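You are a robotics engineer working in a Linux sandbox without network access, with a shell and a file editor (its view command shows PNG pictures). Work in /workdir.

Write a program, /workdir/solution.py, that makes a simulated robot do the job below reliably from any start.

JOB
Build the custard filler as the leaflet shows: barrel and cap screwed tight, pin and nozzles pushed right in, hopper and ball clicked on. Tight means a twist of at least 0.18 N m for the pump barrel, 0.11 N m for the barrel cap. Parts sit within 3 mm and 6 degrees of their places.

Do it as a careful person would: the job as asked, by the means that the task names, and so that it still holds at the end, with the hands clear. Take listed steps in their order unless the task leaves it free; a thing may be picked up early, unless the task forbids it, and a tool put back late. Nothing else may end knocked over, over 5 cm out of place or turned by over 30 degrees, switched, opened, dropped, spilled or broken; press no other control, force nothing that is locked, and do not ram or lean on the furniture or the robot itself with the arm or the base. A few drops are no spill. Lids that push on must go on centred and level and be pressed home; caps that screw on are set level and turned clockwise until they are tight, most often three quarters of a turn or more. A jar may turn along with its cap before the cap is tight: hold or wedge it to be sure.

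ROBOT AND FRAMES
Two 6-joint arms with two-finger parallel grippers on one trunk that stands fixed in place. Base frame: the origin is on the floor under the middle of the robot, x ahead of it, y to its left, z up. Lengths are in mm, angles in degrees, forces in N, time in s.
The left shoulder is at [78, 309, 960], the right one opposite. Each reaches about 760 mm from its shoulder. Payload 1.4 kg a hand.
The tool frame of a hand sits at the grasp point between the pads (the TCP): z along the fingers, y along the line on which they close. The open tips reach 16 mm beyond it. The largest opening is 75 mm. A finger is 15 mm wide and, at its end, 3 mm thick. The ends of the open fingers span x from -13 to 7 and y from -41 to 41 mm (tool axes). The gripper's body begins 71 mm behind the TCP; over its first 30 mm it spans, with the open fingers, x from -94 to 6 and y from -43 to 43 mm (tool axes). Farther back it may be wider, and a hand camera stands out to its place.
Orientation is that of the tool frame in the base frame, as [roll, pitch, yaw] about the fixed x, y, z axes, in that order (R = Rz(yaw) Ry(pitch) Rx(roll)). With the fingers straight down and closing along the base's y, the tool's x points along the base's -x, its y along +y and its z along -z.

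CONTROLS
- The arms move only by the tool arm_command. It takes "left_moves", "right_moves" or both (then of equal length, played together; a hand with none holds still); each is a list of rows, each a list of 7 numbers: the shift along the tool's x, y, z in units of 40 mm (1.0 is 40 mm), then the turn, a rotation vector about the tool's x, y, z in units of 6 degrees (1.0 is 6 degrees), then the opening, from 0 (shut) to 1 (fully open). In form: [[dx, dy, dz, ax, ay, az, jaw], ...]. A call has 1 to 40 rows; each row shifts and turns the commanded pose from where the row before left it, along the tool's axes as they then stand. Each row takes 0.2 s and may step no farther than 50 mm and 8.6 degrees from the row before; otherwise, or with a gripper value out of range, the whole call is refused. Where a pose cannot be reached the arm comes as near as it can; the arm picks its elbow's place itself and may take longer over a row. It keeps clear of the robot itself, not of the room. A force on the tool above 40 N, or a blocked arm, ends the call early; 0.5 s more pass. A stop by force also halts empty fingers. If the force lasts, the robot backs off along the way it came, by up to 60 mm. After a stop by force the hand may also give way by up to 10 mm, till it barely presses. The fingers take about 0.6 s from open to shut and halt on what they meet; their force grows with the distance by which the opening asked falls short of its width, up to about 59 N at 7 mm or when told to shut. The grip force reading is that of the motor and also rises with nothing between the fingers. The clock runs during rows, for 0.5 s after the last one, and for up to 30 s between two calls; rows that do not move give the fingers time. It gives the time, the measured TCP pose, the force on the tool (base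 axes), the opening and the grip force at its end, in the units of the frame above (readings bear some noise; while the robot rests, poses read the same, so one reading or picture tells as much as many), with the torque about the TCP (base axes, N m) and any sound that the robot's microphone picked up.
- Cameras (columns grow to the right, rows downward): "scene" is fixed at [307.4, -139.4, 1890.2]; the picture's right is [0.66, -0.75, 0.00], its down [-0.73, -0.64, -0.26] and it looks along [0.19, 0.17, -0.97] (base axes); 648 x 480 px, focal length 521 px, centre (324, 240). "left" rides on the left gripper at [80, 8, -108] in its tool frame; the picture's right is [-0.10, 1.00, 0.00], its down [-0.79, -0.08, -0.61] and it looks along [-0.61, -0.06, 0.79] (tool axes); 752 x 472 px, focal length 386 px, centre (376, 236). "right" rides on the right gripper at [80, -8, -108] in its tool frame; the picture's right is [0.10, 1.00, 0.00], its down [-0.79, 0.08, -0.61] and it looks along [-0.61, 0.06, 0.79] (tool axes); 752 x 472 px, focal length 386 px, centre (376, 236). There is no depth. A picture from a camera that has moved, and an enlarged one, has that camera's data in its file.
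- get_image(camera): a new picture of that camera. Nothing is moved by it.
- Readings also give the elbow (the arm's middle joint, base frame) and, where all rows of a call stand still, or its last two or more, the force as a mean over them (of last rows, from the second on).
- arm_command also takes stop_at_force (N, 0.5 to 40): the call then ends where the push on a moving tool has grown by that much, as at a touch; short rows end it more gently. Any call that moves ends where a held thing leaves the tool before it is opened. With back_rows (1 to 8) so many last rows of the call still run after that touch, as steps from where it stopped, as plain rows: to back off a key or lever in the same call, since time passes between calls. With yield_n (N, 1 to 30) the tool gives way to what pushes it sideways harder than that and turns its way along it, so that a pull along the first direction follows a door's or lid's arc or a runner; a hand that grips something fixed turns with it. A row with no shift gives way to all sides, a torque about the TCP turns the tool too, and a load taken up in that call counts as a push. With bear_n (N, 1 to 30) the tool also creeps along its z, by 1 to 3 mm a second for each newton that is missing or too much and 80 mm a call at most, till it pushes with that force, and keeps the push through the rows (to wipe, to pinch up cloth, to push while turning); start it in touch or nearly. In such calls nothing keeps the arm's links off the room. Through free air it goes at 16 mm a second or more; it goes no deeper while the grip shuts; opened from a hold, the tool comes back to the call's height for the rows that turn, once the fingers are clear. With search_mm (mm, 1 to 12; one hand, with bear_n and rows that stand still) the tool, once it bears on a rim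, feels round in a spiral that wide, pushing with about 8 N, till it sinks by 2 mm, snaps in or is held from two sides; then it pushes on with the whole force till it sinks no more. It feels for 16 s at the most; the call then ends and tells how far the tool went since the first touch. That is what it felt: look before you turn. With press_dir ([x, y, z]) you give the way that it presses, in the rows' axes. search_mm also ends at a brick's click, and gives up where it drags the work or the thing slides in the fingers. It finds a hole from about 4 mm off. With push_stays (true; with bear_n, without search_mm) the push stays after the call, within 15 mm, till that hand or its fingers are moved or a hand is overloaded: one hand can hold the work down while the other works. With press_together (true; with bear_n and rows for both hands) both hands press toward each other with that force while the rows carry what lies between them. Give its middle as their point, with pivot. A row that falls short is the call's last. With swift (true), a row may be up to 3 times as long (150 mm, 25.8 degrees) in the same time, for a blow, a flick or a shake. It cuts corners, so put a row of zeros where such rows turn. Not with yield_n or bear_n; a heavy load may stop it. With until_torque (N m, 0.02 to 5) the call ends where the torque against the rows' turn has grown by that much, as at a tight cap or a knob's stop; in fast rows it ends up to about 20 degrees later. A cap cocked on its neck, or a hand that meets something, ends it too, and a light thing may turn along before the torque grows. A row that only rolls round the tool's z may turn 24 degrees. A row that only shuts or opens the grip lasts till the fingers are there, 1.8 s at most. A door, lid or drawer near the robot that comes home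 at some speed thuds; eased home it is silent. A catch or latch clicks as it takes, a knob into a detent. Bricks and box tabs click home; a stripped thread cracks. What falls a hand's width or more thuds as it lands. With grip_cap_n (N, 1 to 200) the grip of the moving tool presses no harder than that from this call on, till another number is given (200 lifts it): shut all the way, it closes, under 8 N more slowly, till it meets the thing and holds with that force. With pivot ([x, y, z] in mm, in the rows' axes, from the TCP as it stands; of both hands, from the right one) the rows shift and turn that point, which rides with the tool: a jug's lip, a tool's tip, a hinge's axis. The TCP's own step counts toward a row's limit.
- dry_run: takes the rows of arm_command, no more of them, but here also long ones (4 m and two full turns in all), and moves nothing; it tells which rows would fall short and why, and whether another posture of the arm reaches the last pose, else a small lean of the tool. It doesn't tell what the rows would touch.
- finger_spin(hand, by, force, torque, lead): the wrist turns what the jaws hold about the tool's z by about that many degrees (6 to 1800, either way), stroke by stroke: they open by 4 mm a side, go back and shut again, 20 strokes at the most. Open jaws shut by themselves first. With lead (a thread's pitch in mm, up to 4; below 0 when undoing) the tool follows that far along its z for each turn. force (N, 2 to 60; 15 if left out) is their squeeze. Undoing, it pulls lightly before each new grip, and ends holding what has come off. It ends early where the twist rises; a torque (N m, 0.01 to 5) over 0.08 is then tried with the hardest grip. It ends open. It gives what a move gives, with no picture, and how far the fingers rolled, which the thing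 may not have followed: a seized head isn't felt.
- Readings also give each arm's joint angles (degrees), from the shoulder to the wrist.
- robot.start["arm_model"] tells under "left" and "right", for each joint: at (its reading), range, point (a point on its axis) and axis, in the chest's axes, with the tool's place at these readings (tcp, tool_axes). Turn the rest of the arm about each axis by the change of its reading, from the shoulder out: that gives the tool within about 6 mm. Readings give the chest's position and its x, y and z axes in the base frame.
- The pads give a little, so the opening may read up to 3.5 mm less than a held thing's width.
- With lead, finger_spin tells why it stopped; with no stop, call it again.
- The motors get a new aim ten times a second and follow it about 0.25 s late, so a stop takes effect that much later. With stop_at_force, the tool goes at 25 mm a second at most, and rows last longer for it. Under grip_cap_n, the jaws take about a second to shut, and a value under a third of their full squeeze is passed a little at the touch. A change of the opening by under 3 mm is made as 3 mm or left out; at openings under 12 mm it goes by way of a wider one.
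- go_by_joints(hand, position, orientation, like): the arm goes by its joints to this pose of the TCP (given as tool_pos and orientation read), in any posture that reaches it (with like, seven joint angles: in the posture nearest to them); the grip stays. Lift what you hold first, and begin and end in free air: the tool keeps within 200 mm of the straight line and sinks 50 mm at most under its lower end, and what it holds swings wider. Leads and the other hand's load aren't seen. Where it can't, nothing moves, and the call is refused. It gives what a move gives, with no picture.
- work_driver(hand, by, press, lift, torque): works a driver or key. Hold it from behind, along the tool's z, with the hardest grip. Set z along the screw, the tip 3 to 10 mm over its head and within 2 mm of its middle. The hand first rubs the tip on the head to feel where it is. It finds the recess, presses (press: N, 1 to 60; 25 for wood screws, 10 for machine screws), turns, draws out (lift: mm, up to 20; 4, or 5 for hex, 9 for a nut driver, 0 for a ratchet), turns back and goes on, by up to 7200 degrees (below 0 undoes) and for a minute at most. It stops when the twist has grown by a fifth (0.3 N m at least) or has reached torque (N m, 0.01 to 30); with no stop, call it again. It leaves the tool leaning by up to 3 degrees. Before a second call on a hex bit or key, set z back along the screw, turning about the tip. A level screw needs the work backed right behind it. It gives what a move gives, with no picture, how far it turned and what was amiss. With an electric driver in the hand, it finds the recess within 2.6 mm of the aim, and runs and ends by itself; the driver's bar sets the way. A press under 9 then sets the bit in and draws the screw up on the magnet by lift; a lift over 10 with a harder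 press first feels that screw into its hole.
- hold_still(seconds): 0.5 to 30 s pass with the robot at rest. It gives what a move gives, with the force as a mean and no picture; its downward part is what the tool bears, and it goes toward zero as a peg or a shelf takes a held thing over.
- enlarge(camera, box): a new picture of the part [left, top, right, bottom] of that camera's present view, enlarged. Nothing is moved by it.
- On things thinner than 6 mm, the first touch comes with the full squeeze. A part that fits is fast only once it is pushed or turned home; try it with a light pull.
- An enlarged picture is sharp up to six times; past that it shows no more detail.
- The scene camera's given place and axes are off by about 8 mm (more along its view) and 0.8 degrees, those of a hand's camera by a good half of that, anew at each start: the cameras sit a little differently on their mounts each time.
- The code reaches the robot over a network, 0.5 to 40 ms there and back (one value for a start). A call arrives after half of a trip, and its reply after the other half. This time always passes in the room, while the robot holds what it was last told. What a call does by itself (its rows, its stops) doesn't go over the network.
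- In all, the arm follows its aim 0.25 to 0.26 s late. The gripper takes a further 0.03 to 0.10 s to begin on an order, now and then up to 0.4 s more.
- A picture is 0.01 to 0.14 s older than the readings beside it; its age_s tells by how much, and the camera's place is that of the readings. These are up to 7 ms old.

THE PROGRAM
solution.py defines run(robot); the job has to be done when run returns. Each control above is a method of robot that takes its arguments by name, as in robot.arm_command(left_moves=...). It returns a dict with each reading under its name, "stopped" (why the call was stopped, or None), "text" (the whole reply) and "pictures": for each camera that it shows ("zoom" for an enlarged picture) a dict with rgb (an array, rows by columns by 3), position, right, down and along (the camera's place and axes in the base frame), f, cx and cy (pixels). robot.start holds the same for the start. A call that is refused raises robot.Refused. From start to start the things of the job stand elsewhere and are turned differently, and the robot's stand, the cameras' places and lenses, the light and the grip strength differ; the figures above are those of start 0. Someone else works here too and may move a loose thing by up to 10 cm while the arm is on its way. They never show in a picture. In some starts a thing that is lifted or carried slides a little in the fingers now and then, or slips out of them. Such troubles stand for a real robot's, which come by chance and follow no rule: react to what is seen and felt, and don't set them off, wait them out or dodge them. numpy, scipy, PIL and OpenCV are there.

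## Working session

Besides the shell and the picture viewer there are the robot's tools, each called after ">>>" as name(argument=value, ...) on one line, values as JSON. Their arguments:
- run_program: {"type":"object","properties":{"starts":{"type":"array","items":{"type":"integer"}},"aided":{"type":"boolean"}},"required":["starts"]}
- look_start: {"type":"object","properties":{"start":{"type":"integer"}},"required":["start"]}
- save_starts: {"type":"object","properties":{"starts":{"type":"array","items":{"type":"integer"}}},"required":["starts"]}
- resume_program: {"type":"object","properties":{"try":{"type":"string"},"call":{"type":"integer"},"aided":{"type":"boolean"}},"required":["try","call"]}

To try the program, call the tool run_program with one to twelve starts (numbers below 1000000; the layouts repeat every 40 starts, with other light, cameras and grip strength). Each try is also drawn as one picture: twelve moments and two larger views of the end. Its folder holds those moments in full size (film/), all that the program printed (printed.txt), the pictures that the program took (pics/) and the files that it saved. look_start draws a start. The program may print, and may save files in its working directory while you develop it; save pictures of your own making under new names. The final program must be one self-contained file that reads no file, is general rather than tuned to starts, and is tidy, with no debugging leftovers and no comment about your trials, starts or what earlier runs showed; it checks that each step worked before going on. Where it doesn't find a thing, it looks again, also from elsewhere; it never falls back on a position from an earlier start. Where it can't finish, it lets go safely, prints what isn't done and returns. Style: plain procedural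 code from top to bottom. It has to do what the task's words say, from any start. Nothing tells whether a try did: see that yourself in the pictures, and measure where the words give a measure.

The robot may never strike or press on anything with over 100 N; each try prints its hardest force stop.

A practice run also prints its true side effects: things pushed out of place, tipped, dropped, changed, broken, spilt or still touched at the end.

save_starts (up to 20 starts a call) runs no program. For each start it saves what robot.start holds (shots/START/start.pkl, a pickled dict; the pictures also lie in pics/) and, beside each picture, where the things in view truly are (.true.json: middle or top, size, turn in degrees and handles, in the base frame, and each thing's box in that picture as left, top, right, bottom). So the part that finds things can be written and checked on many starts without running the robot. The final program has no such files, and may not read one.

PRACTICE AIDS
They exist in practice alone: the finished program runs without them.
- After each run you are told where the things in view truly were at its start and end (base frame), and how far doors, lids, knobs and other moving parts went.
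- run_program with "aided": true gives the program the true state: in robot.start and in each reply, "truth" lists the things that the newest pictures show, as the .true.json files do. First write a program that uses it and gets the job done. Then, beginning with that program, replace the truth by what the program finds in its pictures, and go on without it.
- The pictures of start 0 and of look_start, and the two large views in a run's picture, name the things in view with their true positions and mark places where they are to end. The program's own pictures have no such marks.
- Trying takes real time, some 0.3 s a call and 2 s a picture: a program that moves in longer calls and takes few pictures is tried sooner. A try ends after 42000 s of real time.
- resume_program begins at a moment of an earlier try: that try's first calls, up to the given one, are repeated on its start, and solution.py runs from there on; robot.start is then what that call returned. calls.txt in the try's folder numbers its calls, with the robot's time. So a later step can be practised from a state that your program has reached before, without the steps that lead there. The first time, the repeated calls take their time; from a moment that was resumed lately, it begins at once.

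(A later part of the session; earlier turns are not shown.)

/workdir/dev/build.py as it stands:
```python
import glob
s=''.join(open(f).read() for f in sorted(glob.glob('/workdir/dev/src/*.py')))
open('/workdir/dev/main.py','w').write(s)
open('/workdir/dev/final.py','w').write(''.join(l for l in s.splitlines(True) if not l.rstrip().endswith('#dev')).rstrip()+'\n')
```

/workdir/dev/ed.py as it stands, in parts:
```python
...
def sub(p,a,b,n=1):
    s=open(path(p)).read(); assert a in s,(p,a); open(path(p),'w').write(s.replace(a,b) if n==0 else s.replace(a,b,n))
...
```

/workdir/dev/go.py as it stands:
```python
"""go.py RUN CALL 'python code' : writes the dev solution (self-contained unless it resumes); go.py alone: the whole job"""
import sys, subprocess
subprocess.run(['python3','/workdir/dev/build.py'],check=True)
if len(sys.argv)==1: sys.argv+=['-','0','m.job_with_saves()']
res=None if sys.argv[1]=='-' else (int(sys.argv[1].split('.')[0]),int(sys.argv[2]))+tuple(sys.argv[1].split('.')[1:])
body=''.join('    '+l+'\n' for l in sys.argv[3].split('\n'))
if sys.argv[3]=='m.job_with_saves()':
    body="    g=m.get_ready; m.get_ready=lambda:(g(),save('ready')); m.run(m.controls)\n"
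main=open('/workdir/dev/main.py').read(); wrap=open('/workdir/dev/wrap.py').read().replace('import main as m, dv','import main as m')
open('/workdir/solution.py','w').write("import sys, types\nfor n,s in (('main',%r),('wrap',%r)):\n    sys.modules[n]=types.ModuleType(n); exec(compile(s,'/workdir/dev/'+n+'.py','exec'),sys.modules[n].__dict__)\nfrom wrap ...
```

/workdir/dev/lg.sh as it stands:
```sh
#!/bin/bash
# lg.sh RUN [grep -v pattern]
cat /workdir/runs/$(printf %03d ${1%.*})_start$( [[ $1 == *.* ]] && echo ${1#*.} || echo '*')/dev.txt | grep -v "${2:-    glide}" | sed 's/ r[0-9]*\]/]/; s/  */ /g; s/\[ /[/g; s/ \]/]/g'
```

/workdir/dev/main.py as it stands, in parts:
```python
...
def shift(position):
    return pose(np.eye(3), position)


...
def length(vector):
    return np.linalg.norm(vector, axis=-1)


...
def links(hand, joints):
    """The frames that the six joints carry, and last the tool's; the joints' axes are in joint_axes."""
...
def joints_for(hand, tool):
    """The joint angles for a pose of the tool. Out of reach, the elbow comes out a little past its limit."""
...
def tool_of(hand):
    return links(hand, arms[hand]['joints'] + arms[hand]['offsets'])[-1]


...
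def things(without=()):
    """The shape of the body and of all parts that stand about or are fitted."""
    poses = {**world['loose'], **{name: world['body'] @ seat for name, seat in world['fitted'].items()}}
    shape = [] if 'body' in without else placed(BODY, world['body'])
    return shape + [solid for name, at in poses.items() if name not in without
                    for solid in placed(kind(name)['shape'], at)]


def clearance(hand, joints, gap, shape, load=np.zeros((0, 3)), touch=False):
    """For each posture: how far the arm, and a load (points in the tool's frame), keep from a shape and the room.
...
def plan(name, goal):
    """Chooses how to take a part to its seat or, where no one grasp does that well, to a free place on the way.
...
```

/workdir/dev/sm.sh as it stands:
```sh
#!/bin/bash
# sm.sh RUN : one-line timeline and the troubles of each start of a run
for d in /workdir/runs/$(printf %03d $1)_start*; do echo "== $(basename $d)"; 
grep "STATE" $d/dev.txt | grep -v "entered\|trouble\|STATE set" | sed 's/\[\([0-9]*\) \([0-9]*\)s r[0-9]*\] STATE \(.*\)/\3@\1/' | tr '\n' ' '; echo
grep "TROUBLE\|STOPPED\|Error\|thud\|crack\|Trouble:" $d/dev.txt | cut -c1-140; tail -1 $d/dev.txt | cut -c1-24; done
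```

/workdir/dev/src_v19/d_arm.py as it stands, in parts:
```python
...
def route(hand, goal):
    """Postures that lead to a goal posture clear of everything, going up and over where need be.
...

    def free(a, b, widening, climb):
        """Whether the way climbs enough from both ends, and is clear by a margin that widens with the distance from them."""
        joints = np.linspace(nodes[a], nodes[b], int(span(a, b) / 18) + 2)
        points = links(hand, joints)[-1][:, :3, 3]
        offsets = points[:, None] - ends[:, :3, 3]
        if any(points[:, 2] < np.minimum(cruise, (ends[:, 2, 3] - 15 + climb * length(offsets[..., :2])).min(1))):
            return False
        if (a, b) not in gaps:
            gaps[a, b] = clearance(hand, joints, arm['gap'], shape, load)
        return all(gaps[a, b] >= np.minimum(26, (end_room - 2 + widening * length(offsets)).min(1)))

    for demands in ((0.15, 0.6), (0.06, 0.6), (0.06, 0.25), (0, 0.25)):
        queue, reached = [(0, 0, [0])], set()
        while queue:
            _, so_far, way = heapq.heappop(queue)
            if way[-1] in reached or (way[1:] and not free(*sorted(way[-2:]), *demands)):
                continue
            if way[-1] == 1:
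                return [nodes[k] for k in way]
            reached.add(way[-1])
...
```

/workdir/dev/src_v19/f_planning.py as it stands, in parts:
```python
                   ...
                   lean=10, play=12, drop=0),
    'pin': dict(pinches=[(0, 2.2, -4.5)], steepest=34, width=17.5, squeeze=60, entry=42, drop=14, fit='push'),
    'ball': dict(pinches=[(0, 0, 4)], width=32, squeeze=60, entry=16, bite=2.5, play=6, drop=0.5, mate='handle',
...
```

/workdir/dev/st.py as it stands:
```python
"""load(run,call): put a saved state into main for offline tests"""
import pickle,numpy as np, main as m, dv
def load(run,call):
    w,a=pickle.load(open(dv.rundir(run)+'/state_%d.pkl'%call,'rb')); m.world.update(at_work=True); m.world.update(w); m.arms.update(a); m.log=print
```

```bash
cd /workdir/dev; cat src/b_kit.py; for r in 88.62 88.64 88.84 83.20 83.23 83.24 83.25 82.21 82.22 82.26 82.27; do echo == $r; ./lg.sh $r cat | grep -A200 "SEATED handle" | grep -v "fit \|glide\|runup\|trim" | awk '/entered pin/{exit} {print}' | grep "SEATED\|dip\|rock\|look pin" | cut -c1-100 | tail -7; done
```

```text
# ---------------------------------------------------------------- the kit

ALONG_Y = turn(X, -90)
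INLET, PUMP = -80, 70
BODY = [
    box(-119.4, 124.4, -129.3, 39.2, 2.2, 11.6), box(-109.6, 103.9, -31, 31, 11.6, 61.5),
    *[lathe([(16.9, 61.5), (16.9, 79.5, 1), (15.6, 82), (11.9, 82), (11.9, 70, 1), (0, 70)], shift([x, 0, 0]))
      for x in (INLET, PUMP)],
    *[lathe([(0, -31), (8.9, -31, 1), (8.9, -56), (11.2, -56), (11.2, -31)], shift([x, 0, 43.6]) @ ALONG_Y)
      for x in (35, 85)],
    box(-11.8, 11.8, -15.7, 15.7, 61.5, 185.6), box(-15, -11.8, -15.7, 15.7, 170.6, 206),
    box(-11.8, 11.8, -15.7, -8.7, 185.6, 206), box(-11.8, 11.8, 8.7, 15.7, 185.6, 206),
    lathe([(5, -15.7)], shift([0, 0, 194]) @ ALONG_Y),
    *[box(20, 100, y - 1.4, y + 1.4, 11.6, 16.6) for y in (-123.7, -60.5)],
    *[box(x - 1.5, x + 1.5, -121.2, -63, 11.6, 16.6) for x in (6.5, 113.5)]]

# Upright parts have their origin in the middle of their foot, the handle in its hole, and the pin and the nozzles
# in the shoulder that seats, with y along the way in. rest: the origin's height over the board. axis: what the part
# is round about. colour: the logarithms of red / green, blue / green and brightness, each against the board's wood.
KIT = {
    'hopper': dict(rest=0, axis=Z, colour=(-0.08, 0.08, 0.0), shape=[
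        lathe([(0, 0), (21.9, 0), (21.9, 32, 1)]),
        lathe([(0, 32), (21.9, 32, 1), (52.4, 82.7, 1), (52.4, 108.8), (49, 108.8), (49, 83, 1), (0, 83)])]),
    'lid': dict(rest=0, axis=Z, colour=(-0.75, 0.25, 0.0), shape=[
        lathe([(0, 7), (54, 7), (54, 10.4), (0, 10.4)]), lathe([(0, 10.4), (50, 10.4, 1), (0, 12)]),
        lathe([(0, 11.6), (9.9, 11.6), (12, 27.9), (10.3, 30), (0, 30)])]),
    'tray': dict(rest=0, axis=None, colour=(-0.12, 0.22, -1.1), shape=[
        dict(hull(np.vstack([rounded(50 - k, 28.1 - k, z, 5.7 - k) for k, z in ((2.3, 0), (0, 2.3), (0, 15.8), (2.2, 18))]), False),
             lines=np.roll(rounded(47.6, 26.3, 18, 3), 1, 0).reshape(4, 4, 3)[:, :2])]),
    'handle': dict(rest=16, axis=None, colour=(-0.11, 0.18, -0.2), shape=[
        box(-10.7, 127.8, -7.6, 7.6, -7.67, 7.67),
        dict(lathe([(3.9, 7.7), (3.9, 21.7, 1), (2.5, 24), (0, 24)], shift([118.2, 0, 0])), weight=3),
        *[dict(lathe([(5, y)], ALONG_Y), weight=3) for y in (-7.6, 7.6)]]),
    'cap': dict(rest=0, axis=Z, colour=(-0.11, 0.2, -0.9), shape=[
        lathe([(0, 0.2), (27.65, 0.2), (27.65, 18), (6.9, 18), (6.9, 12, 1), (0, 12)])]),
    'ball': dict(rest=0, axis=Z, colour=(0.8, 0.15, -0.9), shape=[sphere(16.5, 15)]),
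    'ring': dict(rest=7, axis=Z, colour=(-0.6, -0.25, -0.5), shape=[
        lathe([(18, 0.4), (24, 0.4), (24, 7.35), (23.45, 8), (18.6, 8), (18, 7.35, 1), (18, 0.4, 1)])]),
    'collar': dict(rest=0, axis=Z, colour=(0.05, -0.75, -0.2), shape=[
        lathe([(6.65, 0.4), (13, 0.2), (13, 13.2), (12.45, 14), (7.6, 14), (6.65, 12.7), (6.65, 0.4, 1)])]),
    'cone': dict(rest=0, axis=Z, colour=(-0.38, 0.68, -0.8), shape=[
        lathe([(0, 0), (8.5, 0), (10, 2, 1), (10, 6), (0, 6)]), lathe([(5.95, 6), (5.95, 23, 1), (5.1, 25), (0, 25)])]),
    'pin': dict(rest=20, axis=Y, colour=(0.09, -0.58, -0.3), shape=[
        lathe([(0, -16), (7.87, -16), (8.8, -14.85), (8.8, -0.2), (0, -0.2)], ALONG_Y),
        lathe([(3.98, 0), (3.98, 36.6), (1.5, 42), (0, 42)], ALONG_Y)]),
    'nozzle': dict(rest=20, axis=Y, colour=(-0.13, 0.2, 0.15), shape=[
        lathe([(0, -18.1), (5.9, -18.1), (9.8, -14), (9.8, 0), (0, 0)], ALONG_Y),
        lathe([(7, 0), (7, 22.5), (0, 22.5)], ALONG_Y),
        lathe([(0, -60.6), (2, -60.6), (3.05, -56.3), (3.05, -18.1)], ALONG_Y)]),
    'piston': dict(rest=0, axis=Z, colour=(-0.11, 0.2, 0.0), shape=[
        lathe([(0, 0.1), (16.5, 0.1), (16.5, 13.9), (0, 13.9)]),
        lathe([(6, 13.9), (6, 70.6, 1), (5.15, 73), (0, 73)])]),
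    'spring': dict(rest=0, axis=Z, colour=(-0.1, 0.18, -0.1), shape=[
        hoop(14.35, 1.16, 1.6), hoop(14.35, 1.16, 28.4), lathe([(0, 2.4), (15.3, 2.4, 1), (15.3, 27.6, 1), (0, 27.6)], opaque=False)]),
    'barrel': dict(rest=0, axis=Z, colour=(-0.1, 0.15, -0.1), shape=[tube(22, 19.2, 0.2, 75, opaque=False)]),
}


def kind(name):
    return KIT[name.split()[0]]


def filling(shape, low, high, count):
    """Points spread evenly over where the distance from a shape lies between low and high."""
    edges = outline(shape, np.array([300.0, 200, 100]), 3)[0]
    points = np.random.default_rng(0).uniform(edges.min(0) - max(high, 0), edges.max(0) + max(high, 0), (6000, 3))
    gap = distance(shape, points)
    return points[(gap > low) & (gap < high)][:count]


def grounded(part, at):
    """A pose of a part, raised or lowered until it just touches the level z = 0."""
    return shift(-carried(at, part['edges'])[:, 2].min() * Z) @ at


# The tilts about x in which a part may lie after a fall.
FALLS = dict(hopper=(70,), handle=(0, 90, -90), ring=(0,), collar=(90,), cone=(103,), pin=(-7,), nozzle=(0,),
             piston=(100,), spring=(90,), barrel=(90,))

for key, part in KIT.items():
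    part['inside'], part['around'] = filling(part['shape'], -99, -0.5, 24), filling(part['shape'], 6, 12, 24)
    part['skin'], part['edges'] = filling(part['shape'], -2, 0, 60), outline(part['shape'], 500 * X, 1)[0]
    part['opaque'] = part['shape'][0]['opaque']
    part['middle'], part['foot'] = part['skin'].mean(0), grounded(part, np.eye(4))
    part['lies'] = [shift(part['rest'] * Z)] + [grounded(part, turn(X, tilt)) for tilt in FALLS.get(key, ())]


== 88.62
[1000 1160s] SEATED handle 0.77 [1.3 -1.1 0.9 -0.1 0.8 0.8] verr 
[1019 1185s] look pin [-1. -108.3 24. 0. 0.7 0.5] verr 
[1025 1190s] look pin [0.4 -52.7 -1.5 -0.8 0. -0.] verr 
[1026 1192s] dip 0.0 [0.1 -37. -0.2 -0.4 -0.1 0.3]
[1029 1194s] look pin [-0.2 -37.3 -0.5 -0.6 -0.1 0.1] verr 
== 88.64
[921 1111s] SEATED handle 0.71 [0.2 0.8 -1.4 -0.4 -0.7 0.3] verr 
[940 1137s] look pin [9.00e-01 -1.06e+02 2.36e+01 -1.00e-01 0.00e+00 5.00e-01] verr 
[946 1142s] look pin [0.8 -53.1 -0.4 0.1 -0.1 -0.6] verr 
[947 1145s] dip 0.0 [0.7 -36.8 0.2 -0.3 -0.1 0.3]
[950 1146s] look pin [0.7 -37.3 0.6 0.1 -0. 0.2] verr 
== 88.84
[957 1147s] SEATED handle 0.7 [3. 0.7 -0.9 -3.2 -1. -0.3] verr 
[976 1173s] look pin [0. -105. 22.8 0.6 0.6 -0.] verr 
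[982 1178s] look pin [-0.9 -51.3 0.7 -0.3 0.3 -0.1] verr 
[983 1181s] dip 0.0 [-0.3 -36.9 0.1 -0.5 0. 0.2]
[986 1182s] look pin [-0.6 -37.4 0.2 -0.3 0.1 -0.] verr 
== 83.20
[814 1045s] look pin [3.8 -106. 19.3 0.4 -0.3 0.5] verr 
[820 1050s] look pin [-1.6 -50.6 1.7 0.4 1. -0.1] verr 
[826 1055s] look pin [-1.5 -50.1 -2.8 0. 0.1 -0.2] verr 
[831 1059s] look pin [1.5 -51.3 -2.5 -0.1 -0.2 -0.] verr 
[836 1063s] look pin [-0.8 -52.3 -0.4 0. 0.1 -0.1] verr 
[837 1066s] dip 0.0 [0.3 -36.2 -0.8 -0.4 0. -0.]
[840 1067s] look pin [0.3 -36.6 -0.4 1.4 0. -0.5] verr 
== 83.23
[892 1081s] SEATED handle 0.78 [1.2 -1.4 0.3 0.8 1. 0.6] verr 
[911 1104s] look pin [4.000e+00 -1.095e+02 2.320e+01 2.000e-01 -4.000e-01 1.000e-01] verr 
[917 1109s] look pin [1.9 -52.1 0.6 -0. 0.6 -0.3] verr 
[922 1112s] look pin [-1.2 -50.6 2.7 0.5 0. 0.] verr 
[927 1116s] look pin [-1.3 -50.9 1. 0.2 0.1 0.1] verr 
[928 1119s] dip 0.0 [0.5 -35.2 0.2 -0.1 -0.1 -0.1]
[931 1120s] look pin [0.5 -35.7 0.2 0.6 -0.1 -0.5] verr 
== 83.24
[958 1174s] SEATED handle 0.67 [0.8 -0.7 0.5 0.3 0.3 1.3] verr 
[977 1198s] look pin [1.00e-01 -1.05e+02 2.26e+01 -1.00e-01 4.00e-01 5.00e-01] verr 
[983 1204s] look pin [0.4 -54.3 -1.9 0.1 0.2 -0.5] verr 
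[984 1207s] dip 0.0 [-0.3 -36.2 -0.1 -0.3 -0.1 0.]
[987 1208s] look pin [-0.6 -37.4 0.1 -0.5 -0.1 -0.2] verr 
== 83.25
[828 993s] SEATED handle 0.76 [0.4 -0.8 -0. 0.9 0.4 0.4] verr 
[847 1015s] look pin [6.400e+00 -1.068e+02 1.960e+01 -2.000e-01 -8.000e-01 -1.000e-01] verr 
[853 1020s] look pin [-0.4 -51.2 -0.6 -0.1 -0. -0.2] verr 
[854 1023s] dip 0.0 [-0.1 -35.8 -0.8 -0.4 -0.3 0.2]
[857 1024s] look pin [-0.2 -35.9 -0.8 0.2 -0.2 -0.5] verr 
== 82.21
[805 1137s] SEATED handle 0.78 [0.2 -0.7 0. 0.5 0.1 0.9] verr 
[824 1163s] look pin [6.400e+00 -1.075e+02 2.430e+01 3.000e-01 -1.000e-01 3.000e-01] verr 
[830 1170s] look pin [0.1 -51.1 4.6 0.2 0.6 -0.1] verr 
[835 1175s] look pin [-1.6 -49.6 1.7 0.2 0.3 0.3] verr 
[841 1181s] look pin [-0.2 -50.1 1.3 0.1 0.1 -0.] verr 
[842 1184s] dip 0.0 [-0.2 -36. 0.3 -0.4 -0.2 0.1]
[845 1185s] look pin [-0.7 -35.9 0.3 -0. -0.1 -0.3] verr 
== 82.22
[880 1244s] SEATED handle 0.64 [1.2 0.5 -0.9 -0.2 -1.5 -0.2] verr 
[899 1274s] look pin [-1.3 -108.2 21. 0.7 2.2 0.4] verr 
[905 1281s] look pin [-0. -52.8 -0.4 -0.3 0.2 -0.2] verr 
[906 1285s] dip 0.0 [-0.4 -37.4 0. -0.3 0.1 0.2]
[909 1286s] look pin [-0.4 -37.3 -0.1 -0.5 0.2 0.2] verr 
== 82.26
[883 1218s] SEATED handle 0.76 [2. -0.5 -0.2 0.9 0.3 0.2] verr 
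[902 1244s] look pin [5.400e+00 -1.058e+02 2.050e+01 -0.000e+00 -7.000e-01 1.000e-01] verr 
[908 1251s] look pin [0.4 -51.7 -2.3 -0. 0.1 -0.1] verr 
[913 1256s] look pin [-1.1 -53.1 -1. -0. 0.2 0.1] verr 
[914 1259s] dip 0.0 [-0.6 -35.2 -0.7 -0.3 0. 0.4]
[917 1260s] look pin [-0.8 -35.8 -1. 0.2 0. -0.1] verr 
== 82.27
[807 1155s] SEATED handle 0.74 [0.4 0.4 -1. 0.7 -0.7 -1.1] verr 
[826 1181s] look pin [6.100e+00 -1.054e+02 2.280e+01 4.000e-01 1.000e-01 -2.000e-01] verr 
[832 1188s] look pin [0.2 -50.7 2.8 0.3 0.2 -0.2] verr 
[837 1192s] look pin [0.1 -50.6 -0.9 -0.3 0.1 0.2] verr 
[838 1196s] dip 0.0 [-0.3 -35.6 -0.9 -0.4 -0.2 0.1]
[841 1197s] look pin [-0.5 -35.9 -0.9 0.1 -0.2 -0.5] verr 
```

```bash
cd /workdir/runs; for d in 06[5-9]_* 07*_* 08*_*; do f=$d/dev.txt; [ -f $f ] || continue; r=$(echo $d | sed 's/^0*//; s/_start/./'); (cd ../dev; ./lg.sh $r cat) | grep -v "fit \|glide\|runup\|trim" | awk -v r=$r '/ dip /{d=$0; w=1; next} /look /{ if(w && $4=="pin"){ s=$0; sub(/.*look pin /,"",s); sub(/verr.*/,"",s); split(s,a,/[][ ]+/); out=out" "a[3]}; w=0} END{if(out) print r, out}'; done | cut -c1-200
```

```text
65.15  -36.1
65.16  -35.6
65.18  -36.5
66.55  -36.5
66.58  -36.3
68.41  -36.5
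68.44  -38.6 -37.8 -41.8 -35.2
68.46  -36.3
68.57  -37.8
69.44  -37.6
69.53  -36.3
69.55  -36.7
69.57  -38.1 -38.
82.21  -35.9
82.22  -37.3
82.26  -35.8
82.27  -35.9
83.20  -36.6
83.23  -35.7
83.24  -37.4
83.25  -35.9
88.62  -37.3
88.64  -37.3
88.84  -37.4
88.97  -39. -38.8 -39. -39. -39.2 -38.7 -38.9 -38.8 -39.1 -39.1 -38.9 -39. -38.9 -38.8 -39. -39.1 -38.9 -39.1 -39. -38.9 -38.9 -42.2 -39.4 -39. -39. -39.1 -38.8 -39.1 -38.8 -38.7 -38.8 -39. -39.2 -39.
```

```bash
cd /workdir/dev; ./lg.sh 88.62 cat | awk -F'[][ ]' '$2>=1270 && $2<=1346' | grep -v "fit \|runup\|trim\|glide"| cut -c1-160 | head -40; cat > t60.py <<'E'
import st, main as m, numpy as np
np.set_printoptions(linewidth=220,suppress=True,precision=1)
st.load('88.62',1262)
name='nozzle 1'
hand, hold, at, change, place = m.plan(name, m.world['body']@m.shift(m.SEATS[name]))
goal=m.shift(52*m.Z)@at@hold
a=m.arms[hand]
print('now',a['joints']+a['offsets'], m.tool_of(hand)[:3,3], 'gap',a['gap'])
j=m.joints_for(hand,goal); print('goal',j,goal[:3,3])
print(m.clearance(hand,[a['joints']+a['offsets'],j],a['gap'],m.things()))
print(m.clearance(hand,np.linspace(a['joints']+a['offsets'],j,10),a['gap'],m.things()))
print(m.links(hand,np.linspace(a['joints']+a['offsets'],j,10))[-1][:,:3,3])
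for t in (m.tool_of(hand),goal):
  for up in (0,20,40,90,150,220):
    jj=m.joints_for(hand,m.shift(up*m.Z)@t); print(up,jj,m.clearance(hand,[np.clip(jj,m.LOWEST+3,m.HIGHEST-3)],a['gap'],m.things()))
E
python3 t60.py
```

```text
[1270 1534s] TROUBLE there is no free way for the right arm 
[1270 1534s] STATE trouble
[1273 1544s] grasp nozzle 1 right tilt 42 2.63 True
[1283 1562s] pick miss [-1.2 0.6 -0.6 -0.2 -0.1 0.]
[1285 1563s] gap 18.6 for 19.8 [-1.5 0.6 -0.6 -0.1 -0.2 0.]
[1288 1566s] pinch nozzle 1 [0.2 1.1 0.6]
[1292 1570s] look nozzle 1 [-3.2 -89.9 23.5 0.8 -0.2 -0.1] verr 
[1298 1575s] look nozzle 1 [-0.2 -31.5 3.6 -7.8 0.4 -0.] verr 
[1299 1578s] dip 0.0 [-0. -19. 2.6 -8.6 -0.4 0.5]
[1300 1579s] wipe [0.2 -19.4 2.9 -8.7 -0.1 0.]
[1301 1581s] straight [0.7 -18.7 -0.6 -1.2 -0.4 0.4]
[1304 1582s] look nozzle 1 [0.2 -20. -0.1 -1.1 -0.2 0.7] verr 
[1304 1582s] STATE entered nozzle 1
[1308 1595s] holding 8.784475144073392 [7.7 -0.5 5.9 -0.1 -0. 0.2] [-0.1 -0.5 18.8]
[1309 1600s] rock [0.2 -18.4 -0.1 -0.5 -0.2 0.1]
[1312 1601s] look nozzle 1 [0. -20.1 -0.2 -0.6 -0.4 0.3] verr 
[1312 1601s] PUSH 4 [0. -20.1 -0.2 -0.6 -0.4 0.3] [-4.05 2.15 0.76] 30
[1313 1606s] rock [-1.1 -18.3 0.4 -0.2 -0.3 0.2]
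[1316 1607s] look nozzle 1 [-0.1 -18. -0.1 -0.4 -0.5 0.1] verr 
[1316 1607s] PUSH 8 [-0.1 -18. -0.1 -0.4 -0.5 0.1] [-5.94 4.39 0.67] 34
[1317 1612s] rock [-0.8 -15.5 0.5 0.1 -0.4 0.1]
[1320 1613s] look nozzle 1 [-0.2 -16.5 -0. -0.3 -0.4 0.] verr 
[1320 1613s] PUSH 12 [-0.2 -16.5 -0. -0.3 -0.4 0.] [-8.07 7.21 -0.78] 35
[1321 1618s] rock [-0.4 -10.4 0.1 0.7 0. -0.7]
[1324 1618s] look nozzle 1 [-0.4 -10.3 -0.1 0.8 -0. -0.6] verr 
[1324 1618s] PUSH 16 [-0.4 -10.3 -0.1 0.8 -0. -0.6] [-7.89 8.82 -4.14] 36
[1325 1623s] rock [-0.1 -3.6 0.4 0.9 -0.1 -0.7]
[1328 1624s] look nozzle 1 [-0.4 -4.5 0. 0.5 0.1 -0.7] verr 
[1328 1624s] PUSH 16 [-0.4 -4.5 0. 0.5 0.1 -0.7] [-8.9 7.56 -3.42] 36
[1329 1629s] rock [-0.4 -0.8 -0.2 0.4 -0.2 -0.3]
[1332 1630s] look nozzle 1 [-0.3 -0.6 0. 0.4 -0.1 -0.2] verr 
[1332 1630s] PUSH 16 [-0.3 -0.6 0. 0.4 -0.1 -0.2] [-9.56 9.46 -3.05] 34
[1333 1635s] rock [-0.2 -0.1 0.1 0.2 -0.3 0.]
[1336 1636s] look nozzle 1 [-0.3 -0.8 0.3 0. -0.2 -0.] verr 
[1336 1636s] PUSH 16 [-0.3 -0.8 0.3 0. -0.2 -0.] [-12.53 11.36 -1.] 33
[1346 1653s] look nozzle 1 
[1346 1653s] SEATED nozzle 1 0.61 [-0.3 -1. -0.1 0.1 -0. -0.2] verr 
[1346 1653s] STATE nozzle 1
[1346 1653s] grasp nozzle 2 right tilt 14 0.9 False
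  grasp nozzle 1 right tilt 42 2.63 True
now [-35.5  35.1 107.8  52.1  81.2  26.8] [ 304.9 -419.1  799.4] gap 37.6
goal [ -7.   -0.8 151.5   7.1 126.9  48.5] [ 296.9 -403.1  818.9]
[20.4 12.7]
[ 20.4  17.4  -1.2 -13.9 -25.8 -46.2 -33.2  -9.8   8.4  12.7]
[[ 304.9 -419.1  799.4]
 [ 302.9 -415.4  796.6]
 [ 301.4 -412.7  795. ]
 [ 300.5 -410.6  794.6]
 [ 300.  -409.1  795.5]
 [ 299.7 -407.9  797.8]
 [ 299.5 -406.7  801.3]
 [ 299.1 -405.6  806.1]
 [ 298.3 -404.4  812. ]
 [ 296.9 -403.1  818.9]]
0 [-35.5  35.1 107.8  52.1  81.2  26.8] [20.4]
20 [-35.5  32.5 106.7  55.9  81.2  26.8] [20.5]
40 [-35.5  30.1 105.2  59.7  81.2  26.8] [14.7]
90 [-35.5  25.3  99.9  69.8  81.2  26.8] [8.5]
150 [-35.5  21.8  90.7  82.5  81.2  26.8] [26.2]
220 [-35.5  21.6  75.1  98.3  81.2  26.8] [19.4]
0 [ -7.   -0.8 151.5   7.1 126.9  48.5] [12.7]
20 [ -7.   -5.2 149.2  13.7 126.9  48.5] [7.5]
40 [ -7.   -8.8 146.6  19.9 126.9  48.5] [4.]
90 [ -7.  -15.1 138.6  34.2 126.9  48.5] [23.8]
150 [ -7.  -18.3 126.8  49.2 126.9  48.5] [33.3]
220 [ -7.  -17.4 110.2  64.9 126.9  48.5] [36.]
```

```bash
cd /workdir/dev; cat > e2.py <<'E'
from ed import sub
sub('d_arm.py','''    def free(a, b, widening, climb):''','''    def free(a, b, margin, widening, climb):''')
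sub('d_arm.py','''np.minimum(26, (end_room - 2 + widening * length(offsets)).min(1)))''','''np.minimum(26, (np.minimum(end_room - 2, margin) + widening * length(offsets)).min(1)))''')
sub('d_arm.py','''for demands in ((0.15, 0.6), (0.06, 0.6), (0.06, 0.25), (0, 0.25)):''','''for demands in ((26, 0.15, 0.6), (26, 0.06, 0.6), (26, 0.06, 0.25), (26, 0, 0.25), (0, 0.06, 0.25)):''')
sub('g_handling.py','XXXX','XXXX') if 0 else 0
sub('f_planning.py','''squeeze=60, entry=42, drop=14, fit='push'),''','''squeeze=60, entry=42, bite=1.6, drop=14, fit='push'),''')
E
python3 e2.py; python3 build.py; cat >> t60.py <<'E'
w=m.route(hand,j); print(np.array(w)); print(m.links(hand,np.array(w))[-1][:,:3,3])
E
python3 t60.py | tail -12; python3 go.py 88.97 1055 "build(); stand_back()"
```

```text
0 [ -7.   -0.8 151.5   7.1 126.9  48.5] [12.7]
20 [ -7.   -5.2 149.2  13.7 126.9  48.5] [7.5]
40 [ -7.   -8.8 146.6  19.9 126.9  48.5] [4.]
90 [ -7.  -15.1 138.6  34.2 126.9  48.5] [23.8]
150 [ -7.  -18.3 126.8  49.2 126.9  48.5] [33.3]
220 [ -7.  -17.4 110.2  64.9 126.9  48.5] [36.]
[[-35.5  35.1 107.8  52.1  81.2  26.8]
 [-23.   -6.4 146.1   8.6 119.6  31.5]
 [ -7.   -0.8 151.5   7.1 126.9  48.5]]
[[ 304.9 -419.1  799.4]
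 [ 296.9 -468.1  858.9]
 [ 296.9 -403.1  818.9]]
```

```bash
cd /workdir/dev; python3 go.py
```

```text
(no output)
```

>>> run_program(starts=[97,80,82,83])

```text
start 97: the program ran to its end; ended at 3195 s after 2152 calls; force stops 0; side effects: none; picture: runs/089_start97/film.png
truly, at the start (base frame, mm): filler body middle [376.0, -327.0, 855.0], turned -135.0 degrees; valve cone middle [490.0, -92.0, 764.0], turned -135.0 degrees; seal ring middle [603.0, 22.0, 763.0], turned -135.0 degrees; valve cone middle [448.0, -135.0, 764.0], turned -135.0 degrees; seal ring middle [543.0, -39.0, 763.0], turned -135.0 degrees; return spring middle [276.0, -499.0, 767.0], turned -135.0 degrees; piston middle [533.0, -177.0, 788.0], turned -135.0 degrees; dose collar middle [226.0, -549.0, 759.0], turned -135.0 degrees; pump handle middle [209.0, -687.0, 776.0], turned -135.0 degrees; pivot pin middle [98.0, -541.0, 772.0], turned -135.0 degrees; drip catcher middle [315.0, -580.0, 761.0], turned -135.0 degrees; filling nozzle middle [198.0, -436.0, 772.0], turned -135.0 degrees; filling nozzle middle [148.0, -486.0, 772.0], turned -135.0 degrees; hopper top middle [625.0, -240.0, 767.0], turned -135.0 degrees; pump barrel middle [659.0, -49.0, 789.0], turned -135.0 degrees; barrel cap middle [596.0, -113.0, 761.0], turned -135.0 degrees
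truly, at the end (base frame, mm): filler body middle [417.0, -335.0, 855.0], turned -147.0 degrees; valve cone middle [510.0, -328.0, 834.0], turned 141.0 degrees; seal ring middle [385.0, -410.0, 818.0], turned -131.0 degrees; valve cone middle [386.0, -410.0, 834.0], turned -172.0 degrees; seal ring middle [511.0, -328.0, 818.0], turned 172.0 degrees; return spring middle [385.0, -409.0, 849.0], turned -100.0 degrees; piston middle [386.0, -410.0, 900.0], turned 172.0 degrees; dose collar middle [385.0, -409.0, 912.0], turned -32.0 degrees; pump handle middle [394.0, -404.0, 953.0], turned -146.0 degrees; pivot pin middle [441.0, -368.0, 945.0], turned -147.0 degrees; drip catcher middle [345.0, -328.0, 773.0], turned -147.0 degrees; filling nozzle middle [332.0, -356.0, 796.0], turned -147.0 degrees; filling nozzle middle [373.0, -329.0, 796.0], turned -146.0 degrees; hopper top middle [510.0, -327.0, 938.0], turned 160.0 degrees; pump barrel middle [385.0, -410.0, 859.0], turned -134.0 degrees; barrel cap middle [385.0, -410.0, 896.0], turned -169.0 degrees
The custard filler is built.

start 80: the program ran to its end; ended at 1638 s after 1343 calls; force stops 0; side effects: none; picture: runs/089_start80/film.png
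truly, at the start (base frame, mm): filler body middle [510.0, 40.0, 855.0], turned -91.0 degrees; valve cone middle [428.0, 288.0, 764.0], turned -91.0 degrees; seal ring middle [429.0, 448.0, 763.0], turned -91.0 degrees; valve cone middle [427.0, 228.0, 764.0], turned -91.0 degrees; seal ring middle [428.0, 363.0, 763.0], turned -91.0 degrees; return spring middle [558.0, -153.0, 767.0], turned -91.0 degrees; piston middle [517.0, 258.0, 788.0], turned -91.0 degrees; dose collar middle [558.0, -223.0, 759.0], turned -91.0 degrees; pump handle middle [642.0, -334.0, 776.0], turned -91.0 degrees; pivot pin middle [460.0, -307.0, 772.0], turned -91.0 degrees; drip catcher middle [643.0, -184.0, 761.0], turned -91.0 degrees; filling nozzle middle [458.0, -162.0, 772.0], turned -91.0 degrees; filling nozzle middle [458.0, -232.0, 772.0], turned -91.0 degrees; hopper top middle [628.0, 276.0, 767.0], turned -91.0 degrees; pump barrel middle [519.0, 438.0, 789.0], turned -91.0 degrees; barrel cap middle [518.0, 348.0, 761.0], turned -91.0 degrees
truly, at the end (base frame, mm): filler body middle [514.0, 40.0, 855.0], turned -90.0 degrees; valve cone middle [557.0, -28.0, 834.0], turned -35.0 degrees; seal ring middle [559.0, -27.0, 818.0], turned -88.0 degrees; return spring middle [560.0, -29.0, 849.0], turned -72.0 degrees; piston middle [559.0, -28.0, 900.0], turned -96.0 degrees; dose collar middle [559.0, -28.0, 912.0], turned -125.0 degrees; pump handle middle [558.0, -16.0, 953.0], turned -90.0 degrees; pivot pin middle [555.0, 42.0, 945.0], turned -90.0 degrees; drip catcher middle [468.0, -16.0, 773.0], turned -90.0 degrees; filling nozzle middle [485.0, 8.0, 796.0], turned -90.0 degrees; filling nozzle middle [484.0, -42.0, 796.0], turned -90.0 degrees; hopper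 top middle [560.0, 122.0, 938.0], turned -120.0 degrees; pump barrel middle [558.0, -28.0, 859.0], turned -88.0 degrees; barrel cap middle [558.0, -28.0, 896.0], turned -111.0 degrees; ball grip middle [558.0, -76.0, 968.0], turned -67.0 degrees; custard hopper middle [559.0, 122.0, 876.0], turned -142.0 degrees
The custard filler is built.

start 82: the program ran to its end; ended at 1679 s after 1330 calls; force stops 0; side effects: none; picture: runs/089_start82/film.png
truly, at the start (base frame, mm): filler body middle [512.0, 38.0, 855.0], turned -92.0 degrees; valve cone middle [435.0, 288.0, 764.0], turned -92.0 degrees; seal ring middle [441.0, 448.0, 763.0], turned -92.0 degrees; valve cone middle [433.0, 228.0, 764.0], turned -92.0 degrees; seal ring middle [438.0, 363.0, 763.0], turned -92.0 degrees; return spring middle [555.0, -156.0, 767.0], turned -92.0 degrees; piston middle [524.0, 255.0, 788.0], turned -92.0 degrees; dose collar middle [553.0, -226.0, 759.0], turned -92.0 degrees; pump handle middle [634.0, -339.0, 776.0], turned -92.0 degrees; pivot pin middle [453.0, -308.0, 772.0], turned -92.0 degrees; drip catcher middle [639.0, -189.0, 761.0], turned -92.0 degrees; filling nozzle middle [455.0, -163.0, 772.0], turned -92.0 degrees; filling nozzle middle [453.0, -233.0, 772.0], turned -92.0 degrees; hopper top middle [635.0, 272.0, 767.0], turned -92.0 degrees; pump barrel middle [530.0, 435.0, 789.0], turned -92.0 degrees; barrel cap middle [527.0, 345.0, 761.0], turned -92.0 degrees
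truly, at the end (base frame, mm): filler body middle [515.0, 38.0, 855.0], turned -92.0 degrees; valve cone middle [558.0, -32.0, 834.0], turned -146.0 degrees; seal ring middle [558.0, -31.0, 818.0], turned -176.0 degrees; return spring middle [559.0, -32.0, 849.0], turned -80.0 degrees; piston middle [558.0, -31.0, 900.0], turned -76.0 degrees; dose collar middle [558.0, -32.0, 912.0], turned -132.0 degrees; pump handle middle [559.0, -20.0, 953.0], turned -91.0 degrees; pivot pin middle [557.0, 39.0, 945.0], turned -91.0 degrees; drip catcher middle [467.0, -17.0, 773.0], turned -92.0 degrees; filling nozzle middle [483.0, -43.0, 796.0], turned -92.0 degrees; filling nozzle middle [485.0, 7.0, 796.0], turned -92.0 degrees; hopper top middle [562.0, 119.0, 938.0], turned -122.0 degrees; pump barrel middle [558.0, -31.0, 859.0], turned -116.0 degrees; barrel cap middle [558.0, -31.0, 896.0], turned -109.0 degrees; ball grip middle [558.0, -79.0, 968.0], turned -68.0 degrees; custard hopper middle [563.0, 119.0, 876.0], turned -137.0 degrees
The custard filler is built.

start 83: the program ran to its end; ended at 1587 s after 1287 calls; force stops 0; side effects: none; picture: runs/089_start83/film.png
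truly, at the start (base frame, mm): filler body middle [507.0, 38.0, 855.0], turned -91.0 degrees; valve cone middle [429.0, 287.0, 764.0], turned -91.0 degrees; seal ring middle [433.0, 447.0, 763.0], turned -91.0 degrees; valve cone middle [427.0, 227.0, 764.0], turned -91.0 degrees; seal ring middle [430.0, 362.0, 763.0], turned -91.0 degrees; return spring middle [552.0, -156.0, 767.0], turned -91.0 degrees; piston middle [518.0, 255.0, 788.0], turned -91.0 degrees; dose collar middle [551.0, -226.0, 759.0], turned -91.0 degrees; pump handle middle [633.0, -339.0, 776.0], turned -91.0 degrees; pivot pin middle [451.0, -309.0, 772.0], turned -91.0 degrees; drip catcher middle [637.0, -188.0, 761.0], turned -91.0 degrees; filling nozzle middle [452.0, -164.0, 772.0], turned -91.0 degrees; filling nozzle middle [450.0, -234.0, 772.0], turned -91.0 degrees; hopper top middle [628.0, 272.0, 767.0], turned -91.0 degrees; pump barrel middle [522.0, 435.0, 789.0], turned -91.0 degrees; barrel cap middle [520.0, 345.0, 761.0], turned -91.0 degrees
truly, at the end (base frame, mm): filler body middle [510.0, 37.0, 855.0], turned -91.0 degrees; valve cone middle [553.0, -31.0, 834.0], turned -43.0 degrees; seal ring middle [553.0, -31.0, 818.0], turned -152.0 degrees; seal ring middle [557.0, 118.0, 818.0], turned -111.0 degrees; return spring middle [555.0, -30.0, 849.0], turned -77.0 degrees; piston middle [554.0, -32.0, 900.0], turned -96.0 degrees; dose collar middle [553.0, -32.0, 912.0], turned -130.0 degrees; pump handle middle [554.0, -19.0, 953.0], turned -91.0 degrees; pivot pin middle [552.0, 39.0, 945.0], turned -91.0 degrees; drip catcher middle [464.0, -19.0, 773.0], turned -91.0 degrees; filling nozzle middle [479.0, -44.0, 796.0], turned -92.0 degrees; filling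 nozzle middle [481.0, 6.0, 796.0], turned -91.0 degrees; hopper top middle [558.0, 119.0, 938.0], turned -115.0 degrees; pump barrel middle [554.0, -31.0, 859.0], turned -112.0 degrees; barrel cap middle [554.0, -31.0, 896.0], turned -109.0 degrees; ball grip middle [552.0, -79.0, 968.0], turned -68.0 degrees
The custard filler is built.
```

```bash
cd /workdir/dev; ./sm.sh 89 | cut -c1-250 | head -70
```

```text
== 089_start80
ready@92 ring 1@142 ring 2@206 cone 1@249 cone 2@286 barrel@473 spring@512 piston@553 cap@757 collar@799 handle@849 pin@950 ball@996 tray@1047 nozzle 1@1116 nozzle 2@1236 hopper@1281 lid@1339 
[1342 1634s r2569]     g
== 089_start82
ready@76 ring 1@121 ring 2@165 cone 1@202 cone 2@244 barrel@519 spring@557 piston@605 cap@783 collar@824 handle@876 pin@994 ball@1037 tray@1089 nozzle 1@1162 nozzle 2@1227 hopper@1271 lid@1326 
[261 337s r359] STOPPED stopped in row 8 (left hand): the held thing left the tool; the commanded pose is now the measured one
[261 337s r359] SOUND heard: thud
[261 337s r359] TROUBLE the left arm stopped in row 8 (left hand): the held thing left the tool; the commanded pose is now the measured one 
[303 400s r424] STOPPED stopped in row 37 (left hand): the held thing left the tool; the commanded pose is now the measured one
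[303 400s r424] TROUBLE the left arm stopped in row 37 (left hand): the held thing left the tool; the commanded pose is now the measured one
[1329 1675s r2439]     g
== 089_start83
ready@75 ring 1@122 ring 2@166 cone 1@207 cone 2@248 barrel@428 spring@472 piston@517 cap@704 collar@743 handle@790 pin@910 ball@958 tray@1006 nozzle 1@1075 nozzle 2@1186 hopper@1231 lid@1283 
[1286 1582s r2540]     g
== 089_start97
ready@91 room@237 ring 1@277 ring 2@315 cone 1@367 cone 2@438 barrel@601 spring@678 piston@718 cap@871 collar@911 handle@954 pin@1059 ball@1113 tray@1176 nozzle 1@1358 nozzle 2@2024 hopper@2091 lid@2148 
[2151 3192s r4530]     g
```

```bash
cd /workdir/dev; ./lg.sh 89.97 cat | awk -F'[][ ]' '$2>=1176 && $2<=2024' | grep "grasp\|rescue\|pinch\|search\|candidate\|entered" | cut -c1-140 | head -90
```

```text
[1176 1488s] grasp nozzle 1 right tilt 14 0.38 False
[1185 1511s] search ('nozzle 1',) 0.80 [2.763e+02 -7.720e+01 2.790e+01 3.800e+00 -1.100e+00 2.000e-01]
[1189 1516s] search ('nozzle 1',) 0.77 [276.8 -76.9 26.2 3.1 -0.8 0.8]
[1189 1516s] candidate nozzle 1 0 0.8 [np.float64(0.83), np.float64(0.83)]
[1189 1516s] grasp nozzle 1 right tilt 18 0.38 False
[1198 1536s] search ('nozzle 1',) 0.76 [276.6 -77.1 27.5 3.6 -1.1 0.3]
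[1202 1541s] search ('nozzle 1',) 0.76 [276.6 -76.8 26.5 2.9 -0.8 0.7]
[1202 1541s] candidate nozzle 1 0 0.76 [np.float64(0.8), np.float64(0.8)]
[1202 1541s] grasp nozzle 1 right tilt 18 0.38 False
[1222 1573s] grasp nozzle 1 right tilt 18 0.38 False
[1237 1594s] pinch nozzle 1 [0.4 -0. -0.7]
[1243 1603s] grasp nozzle 1 right tilt 42 1.08 True
[1258 1620s] pinch nozzle 1 [0.4 1.7 -1.2]
[1274 1642s] STATE entered nozzle 1
[1358 1784s] grasp nozzle 2 right tilt 6 0.38 False
[1368 1812s] search ('nozzle 2',) 0.82 [206.8 -79. 26.7 -0.6 -2.3 0.]
[1368 1812s] search ('nozzle 2',) 0.00 None
[1368 1812s] candidate nozzle 2 0 0.82 [np.float64(0.82)]
[1368 1812s] grasp nozzle 2 right tilt 10 0.38 False
[1372 1826s] search ('nozzle 2',) 0.00 None
[1372 1826s] search ('nozzle 2',) 0.00 None
[1372 1826s] search ('nozzle 2',) 0.00 None
[1377 1833s] search ('nozzle 2',) 0.67 [206.4 -72. 19.2 -0. -1.2 0.]
[1377 1833s] search ('nozzle 2',) 0.00 None
[1377 1833s] candidate nozzle 2 3 0.67 [np.float64(0.4)]
[1381 1838s] search ('nozzle 2',) 0.58 [203.5 -75.4 16.9 4.5 0.5 0.9]
[1381 1838s] search ('nozzle 2',) 0.00 None
[1381 1838s] candidate nozzle 2 4 0.58 [np.float64(0.57)]
[1381 1838s] search ('nozzle 2',) 0.00 None
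[1381 1838s] search ('nozzle 2',) 0.00 None
[1381 1838s] search ('nozzle 2',) 0.00 None
[1385 1849s] search ('nozzle 2',) 0.39 [9.5 -232.5 11.3 0.5 12.7 178.9]
[1385 1849s] search ('nozzle 2',) 0.00 None
[1389 1858s] search ('nozzle 2',) 0.40 [401. 121.5 9.8 -0. -0. -120.]
[1389 1858s] search ('nozzle 2',) 0.00 None
[1389 1858s] search ('nozzle 2',) 0.00 None
[1389 1858s] search ('nozzle 2',) 0.00 None
[1389 1858s] search ('nozzle 2',) 0.00 None
[1389 1858s] search ('nozzle 2',) 0.00 None
[1393 1864s] search ('nozzle 2',) 0.40 [383. 46.5 20. 0. 0. 60.]
[1397 1869s] search ('nozzle 2',) 0.32 [434.6 -217.7 -1.6 -4.4 -4.5 87.8]
[1401 1877s] search ('nozzle 2',) 0.21 [99.6 195.4 8. -1.7 1.3 -76.5]
[1405 1882s] search ('nozzle 2',) 0.37 [260.9 215.5 6.6 -2.1 -1.5 91.9]
[1409 1889s] search ('nozzle 2',) 0.62 [205.6 -73.6 21.1 10.4 -1.5 -3.9]
[1409 1889s] search ('nozzle 2',) 0.00 None
[1409 1889s] candidate nozzle 2 20 0.62 [np.float64(0.63)]
[1413 1895s] search ('nozzle 2',) 0.39 [352.6 172.4 -5.3 -6.6 -4.6 78.8]
[1413 1895s] search ('nozzle 2',) 0.00 None
[1417 1902s] search ('nozzle 2',) 0.27 [3.820e+02 -2.890e+02 -2.000e-01 4.000e-01 -1.040e+01 -1.771e+02]
[1421 1913s] search ('nozzle 2',) 0.40 [18.6 7.4 81.6 0. 0. 180.]
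[1425 1917s] search ('nozzle 2',) 0.31 [-17.9 -223.4 -2.9 -1.2 1.1 -81.3]
[1429 1923s] search ('nozzle 2',) 0.38 [28.6 27.6 79.8 -3.9 3. -71.]
[1433 1928s] search ('nozzle 2',) 0.00 [108.9 28.4 21. -2.3 -4.1 118.8]
[1437 1934s] search ('nozzle 2',) 0.41 [29.1 -2.2 79.2 -4.1 16.6 -150.7]
[1437 1934s] search ('nozzle 2',) 0.00 None
[1437 1934s] search ('nozzle 2',) 0.00 None
[1441 1940s] search ('nozzle 2',) 0.36 [36.4 -212.8 7.3 -13.3 0.4 -0.3]
[1441 1940s] search ('nozzle 2',) 0.00 None
[1445 1945s] search ('nozzle 2',) 0.26 [-9.030e+01 -2.730e+02 -1.800e+00 1.000e-01 -6.000e-01 -1.764e+02]
[1449 1955s] search ('nozzle 2',) 0.40 [165.3 125.6 20. 0. 0. 105.]
[1453 1961s] search ('nozzle 2',) 0.39 [4.656e+02 3.310e+01 1.920e+01 -5.000e-01 1.000e-01 -5.000e-01]
[1453 1961s] search ('nozzle 2',) 0.00 None
[1457 1967s] search ('nozzle 2',) 0.17 [543.3 87.2 -2.6 -0.8 1.9 -133.7]
[1461 1972s] search ('nozzle 2',) 0.34 [526.1 -216. 8.3 1.5 1.6 93.7]
[1461 1972s] search ('nozzle 2',) 0.00 None
[1465 1981s] search ('nozzle 2',) 0.30 [89.2 44.7 10.2 -0.7 2. -137.4]
[1469 1986s] search ('nozzle 2',) 0.27 [28.4 15.8 70.4 1.3 -3.5 -138.1]
[1469 1986s] search ('nozzle 2',) 0.00 None
[1469 1986s] search ('nozzle 2',) 0.00 None
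[1473 1994s] search ('nozzle 2',) 0.40 [470.6 191.4 8. 0. 0. 180.]
[1477 2000s] search ('nozzle 2',) 0.35 [345.2 -62. 16.9 -0.6 -2. 93.5]
[1481 2007s] search ('nozzle 2',) 0.38 [504.9 -219.1 8.4 -5.9 -6.7 90.2]
[1485 2014s] search ('nozzle 2',) 0.45 [447.5 -226.8 7.8 -5.2 -5.8 89.3]
[1489 2022s] search ('nozzle 2',) 0.36 [170.9 195.7 6.9 3.8 -3.5 -82.]
[1493 2033s] search ('nozzle 2',) 0.40 [-256.5 -3. 20. 0. 0. 150.]
[1497 2037s] search ('nozzle 2',) 0.33 [-123.4 -77.4 20.6 1.9 -2.2 -98.8]
[1501 2048s] search ('nozzle 2',) 0.50 [118.8 183.7 9.6 6.2 -7.6 -100.5]
[1505 2056s] search ('nozzle 2',) 0.66 [203.9 -73.6 22.2 -7.5 -0.9 2.9]
[1505 2056s] search ('nozzle 2',) 0.00 None
[1505 2056s] candidate nozzle 2 52 0.66 [np.float64(0.4)]
[1509 2063s] search ('nozzle 2',) 0.40 [270.7 198.4 8. 0. 0. -75.]
[1513 2073s] search ('nozzle 2',) 0.33 [-60.5 58.2 71.5 -0.9 3.1 -147.1]
[1517 2084s] search ('nozzle 2',) 0.20 [422.9 128.3 24. 1.6 -4. -123.]
[1517 2084s] search ('nozzle 2',) 0.00 None
[1522 2096s] search ('nozzle 2',) 0.36 [-166.4 -285.2 5.8 -6.5 0.6 -3.2]
[1522 2096s] search ('nozzle 2',) 0.00 None
[1526 2102s] search ('nozzle 2',) 0.43 [-11.9 -92.1 10.5 -4.5 -3.6 82.8]
[1530 2106s] search ('nozzle 2',) 0.35 [-88.1 -219.3 -1.8 10.3 10.5 89.7]
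[1534 2114s] search ('nozzle 2',) 0.24 [5.9 110.9 2. -18. -3.2 39.8]
[1538 2124s] search ('nozzle 2',) 0.64 [217.9 -63.5 7.4 4.7 0.5 2.6]
```

```bash
cd /workdir/dev; ./lg.sh 89.82 cat | awk -F'[][ ]' '$2>=244 && $2<=380' | grep -v "fit \|runup\|trim\|glide" | cut -c1-140 | head -50
```

```text
[244 311s] look cone 2 
[244 311s] SEATED cone 2 0.69 [1. 1.2 -0.5 0. 0. -0.] verr 
[244 311s] STATE cone 2
[244 311s] grasp barrel left tilt 50 2.79 True
[255 329s] pick miss [0.8 1.2 -0.2 0. -0.3 -0.4]
[257 332s] gap 42.6 for 44 [-0.2 1.2 -0.2 0. -0.5 -0.4]
[260 335s] pinch barrel [-0.2 0.7 -0.9]
[261 337s] STOPPED stopped in row 8 (left hand): the held thing left the tool; the commanded pose is now the measured one
[261 337s] SOUND heard: thud
[261 337s] TROUBLE the left arm stopped in row 8 (left hand): the held thing left the tool; the commanded pose is now the measured one 
[261 337s] STATE trouble
[271 346s] search ('barrel',) 0.00 [-260.3 -43.1 19.2 68. -62.8 -67.5]
[275 350s] search ('barrel',) 0.00 [-259.9 -47.5 22.4 67.8 -66.2 -69.4]
[279 355s] search ('barrel',) 0.46 [-389.4 -149.7 21.5 69.3 69.7 69.3]
[283 360s] search ('barrel',) 0.64 [-266.1 -67. 19.1 15. 119.8 119.9]
[287 365s] search ('barrel',) 0.64 [-263.9 -65.4 18.6 14.7 119.9 120.4]
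[287 365s] candidate barrel 3 0.64 [np.float64(0.67), np.float64(0.67)]
[287 365s] rescue barrel 0 0.25 [np.int64(0), np.int64(9)] [-200. -120. -0.2 0. 0. 0.]
[297 387s] pick miss [-6.6 1.3 -0.1 -0.3 -1.2 0.3]
[299 390s] gap 42.1 for 44 [-8. 1.8 0.1 -0.3 -1.4 0.5]
[302 392s] pinch barrel [-0.3 5.1 -6.9]
[303 400s] STOPPED stopped in row 37 (left hand): the held thing left the tool; the commanded pose is now the measured one
[303 400s] TROUBLE the left arm stopped in row 37 (left hand): the held thing left the tool; the commanded pose is now the measured one 
[303 400s] STATE trouble
[313 414s] search ('barrel',) 0.67 [-122.4 -121.8 32. 74.3 -74.1 -68.]
[317 418s] search ('barrel',) 0.72 [-122. -121.5 33.1 74.4 -79. -67.9]
[317 418s] candidate barrel 0 0.67 [np.float64(0.73), np.float64(0.75)]
[317 418s] grasp barrel left tilt 50 2.79 True
[327 434s] pick miss [0.5 -0.3 -0.9 0.1 0. 0.2]
[329 436s] gap 42.9 for 44 [0.7 -0.1 -1.5 0.1 0. 0.2]
[332 439s] pinch barrel [-0. -1.6 0.4]
[336 448s] look barrel [4.2 -45.6 54.4 -0.5 0.6 0.1] verr 
[343 455s] look barrel [-3.5 0.9 22.6 -0.1 0.1 -0.3] verr 
[348 459s] look barrel [1.9 2.9 25.2 0.5 -0.4 0.1] verr 
[353 463s] look barrel [-0.5 1. 25.6 0. -0.4 0.2] verr 
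[356 468s] dip 0.0 [-0.9 -1.7 6.7 -1.8 0.6 -0.1]
[359 469s] look barrel [-0.2 0.3 6.9 1.8 0.2 0.] verr 
[359 469s] STATE entered barrel
[365 473s] look barrel 
[365 473s] SEATED barrel 0.66 [0.1 0.8 6.5 -0.4 -0.1 -0.] verr 
[365 473s] STATE set barrel
[367 482s] RESYNC [-0. -0. 0. -0. 0. -0.]
[372 489s] look barrel 
[377 494s] look barrel 
[377 494s] SEATED barrel 0.64 [-0.7 0. 6.5 -0.1 0.9 -0.] verr 
[378 495s] pick miss [3.9 -0.6 1. -0.2 0.2 0.6]
[380 498s] gap 42.2 for 44 [0.7 -0.5 -0.8 -0.4 0.1 0.6]
```

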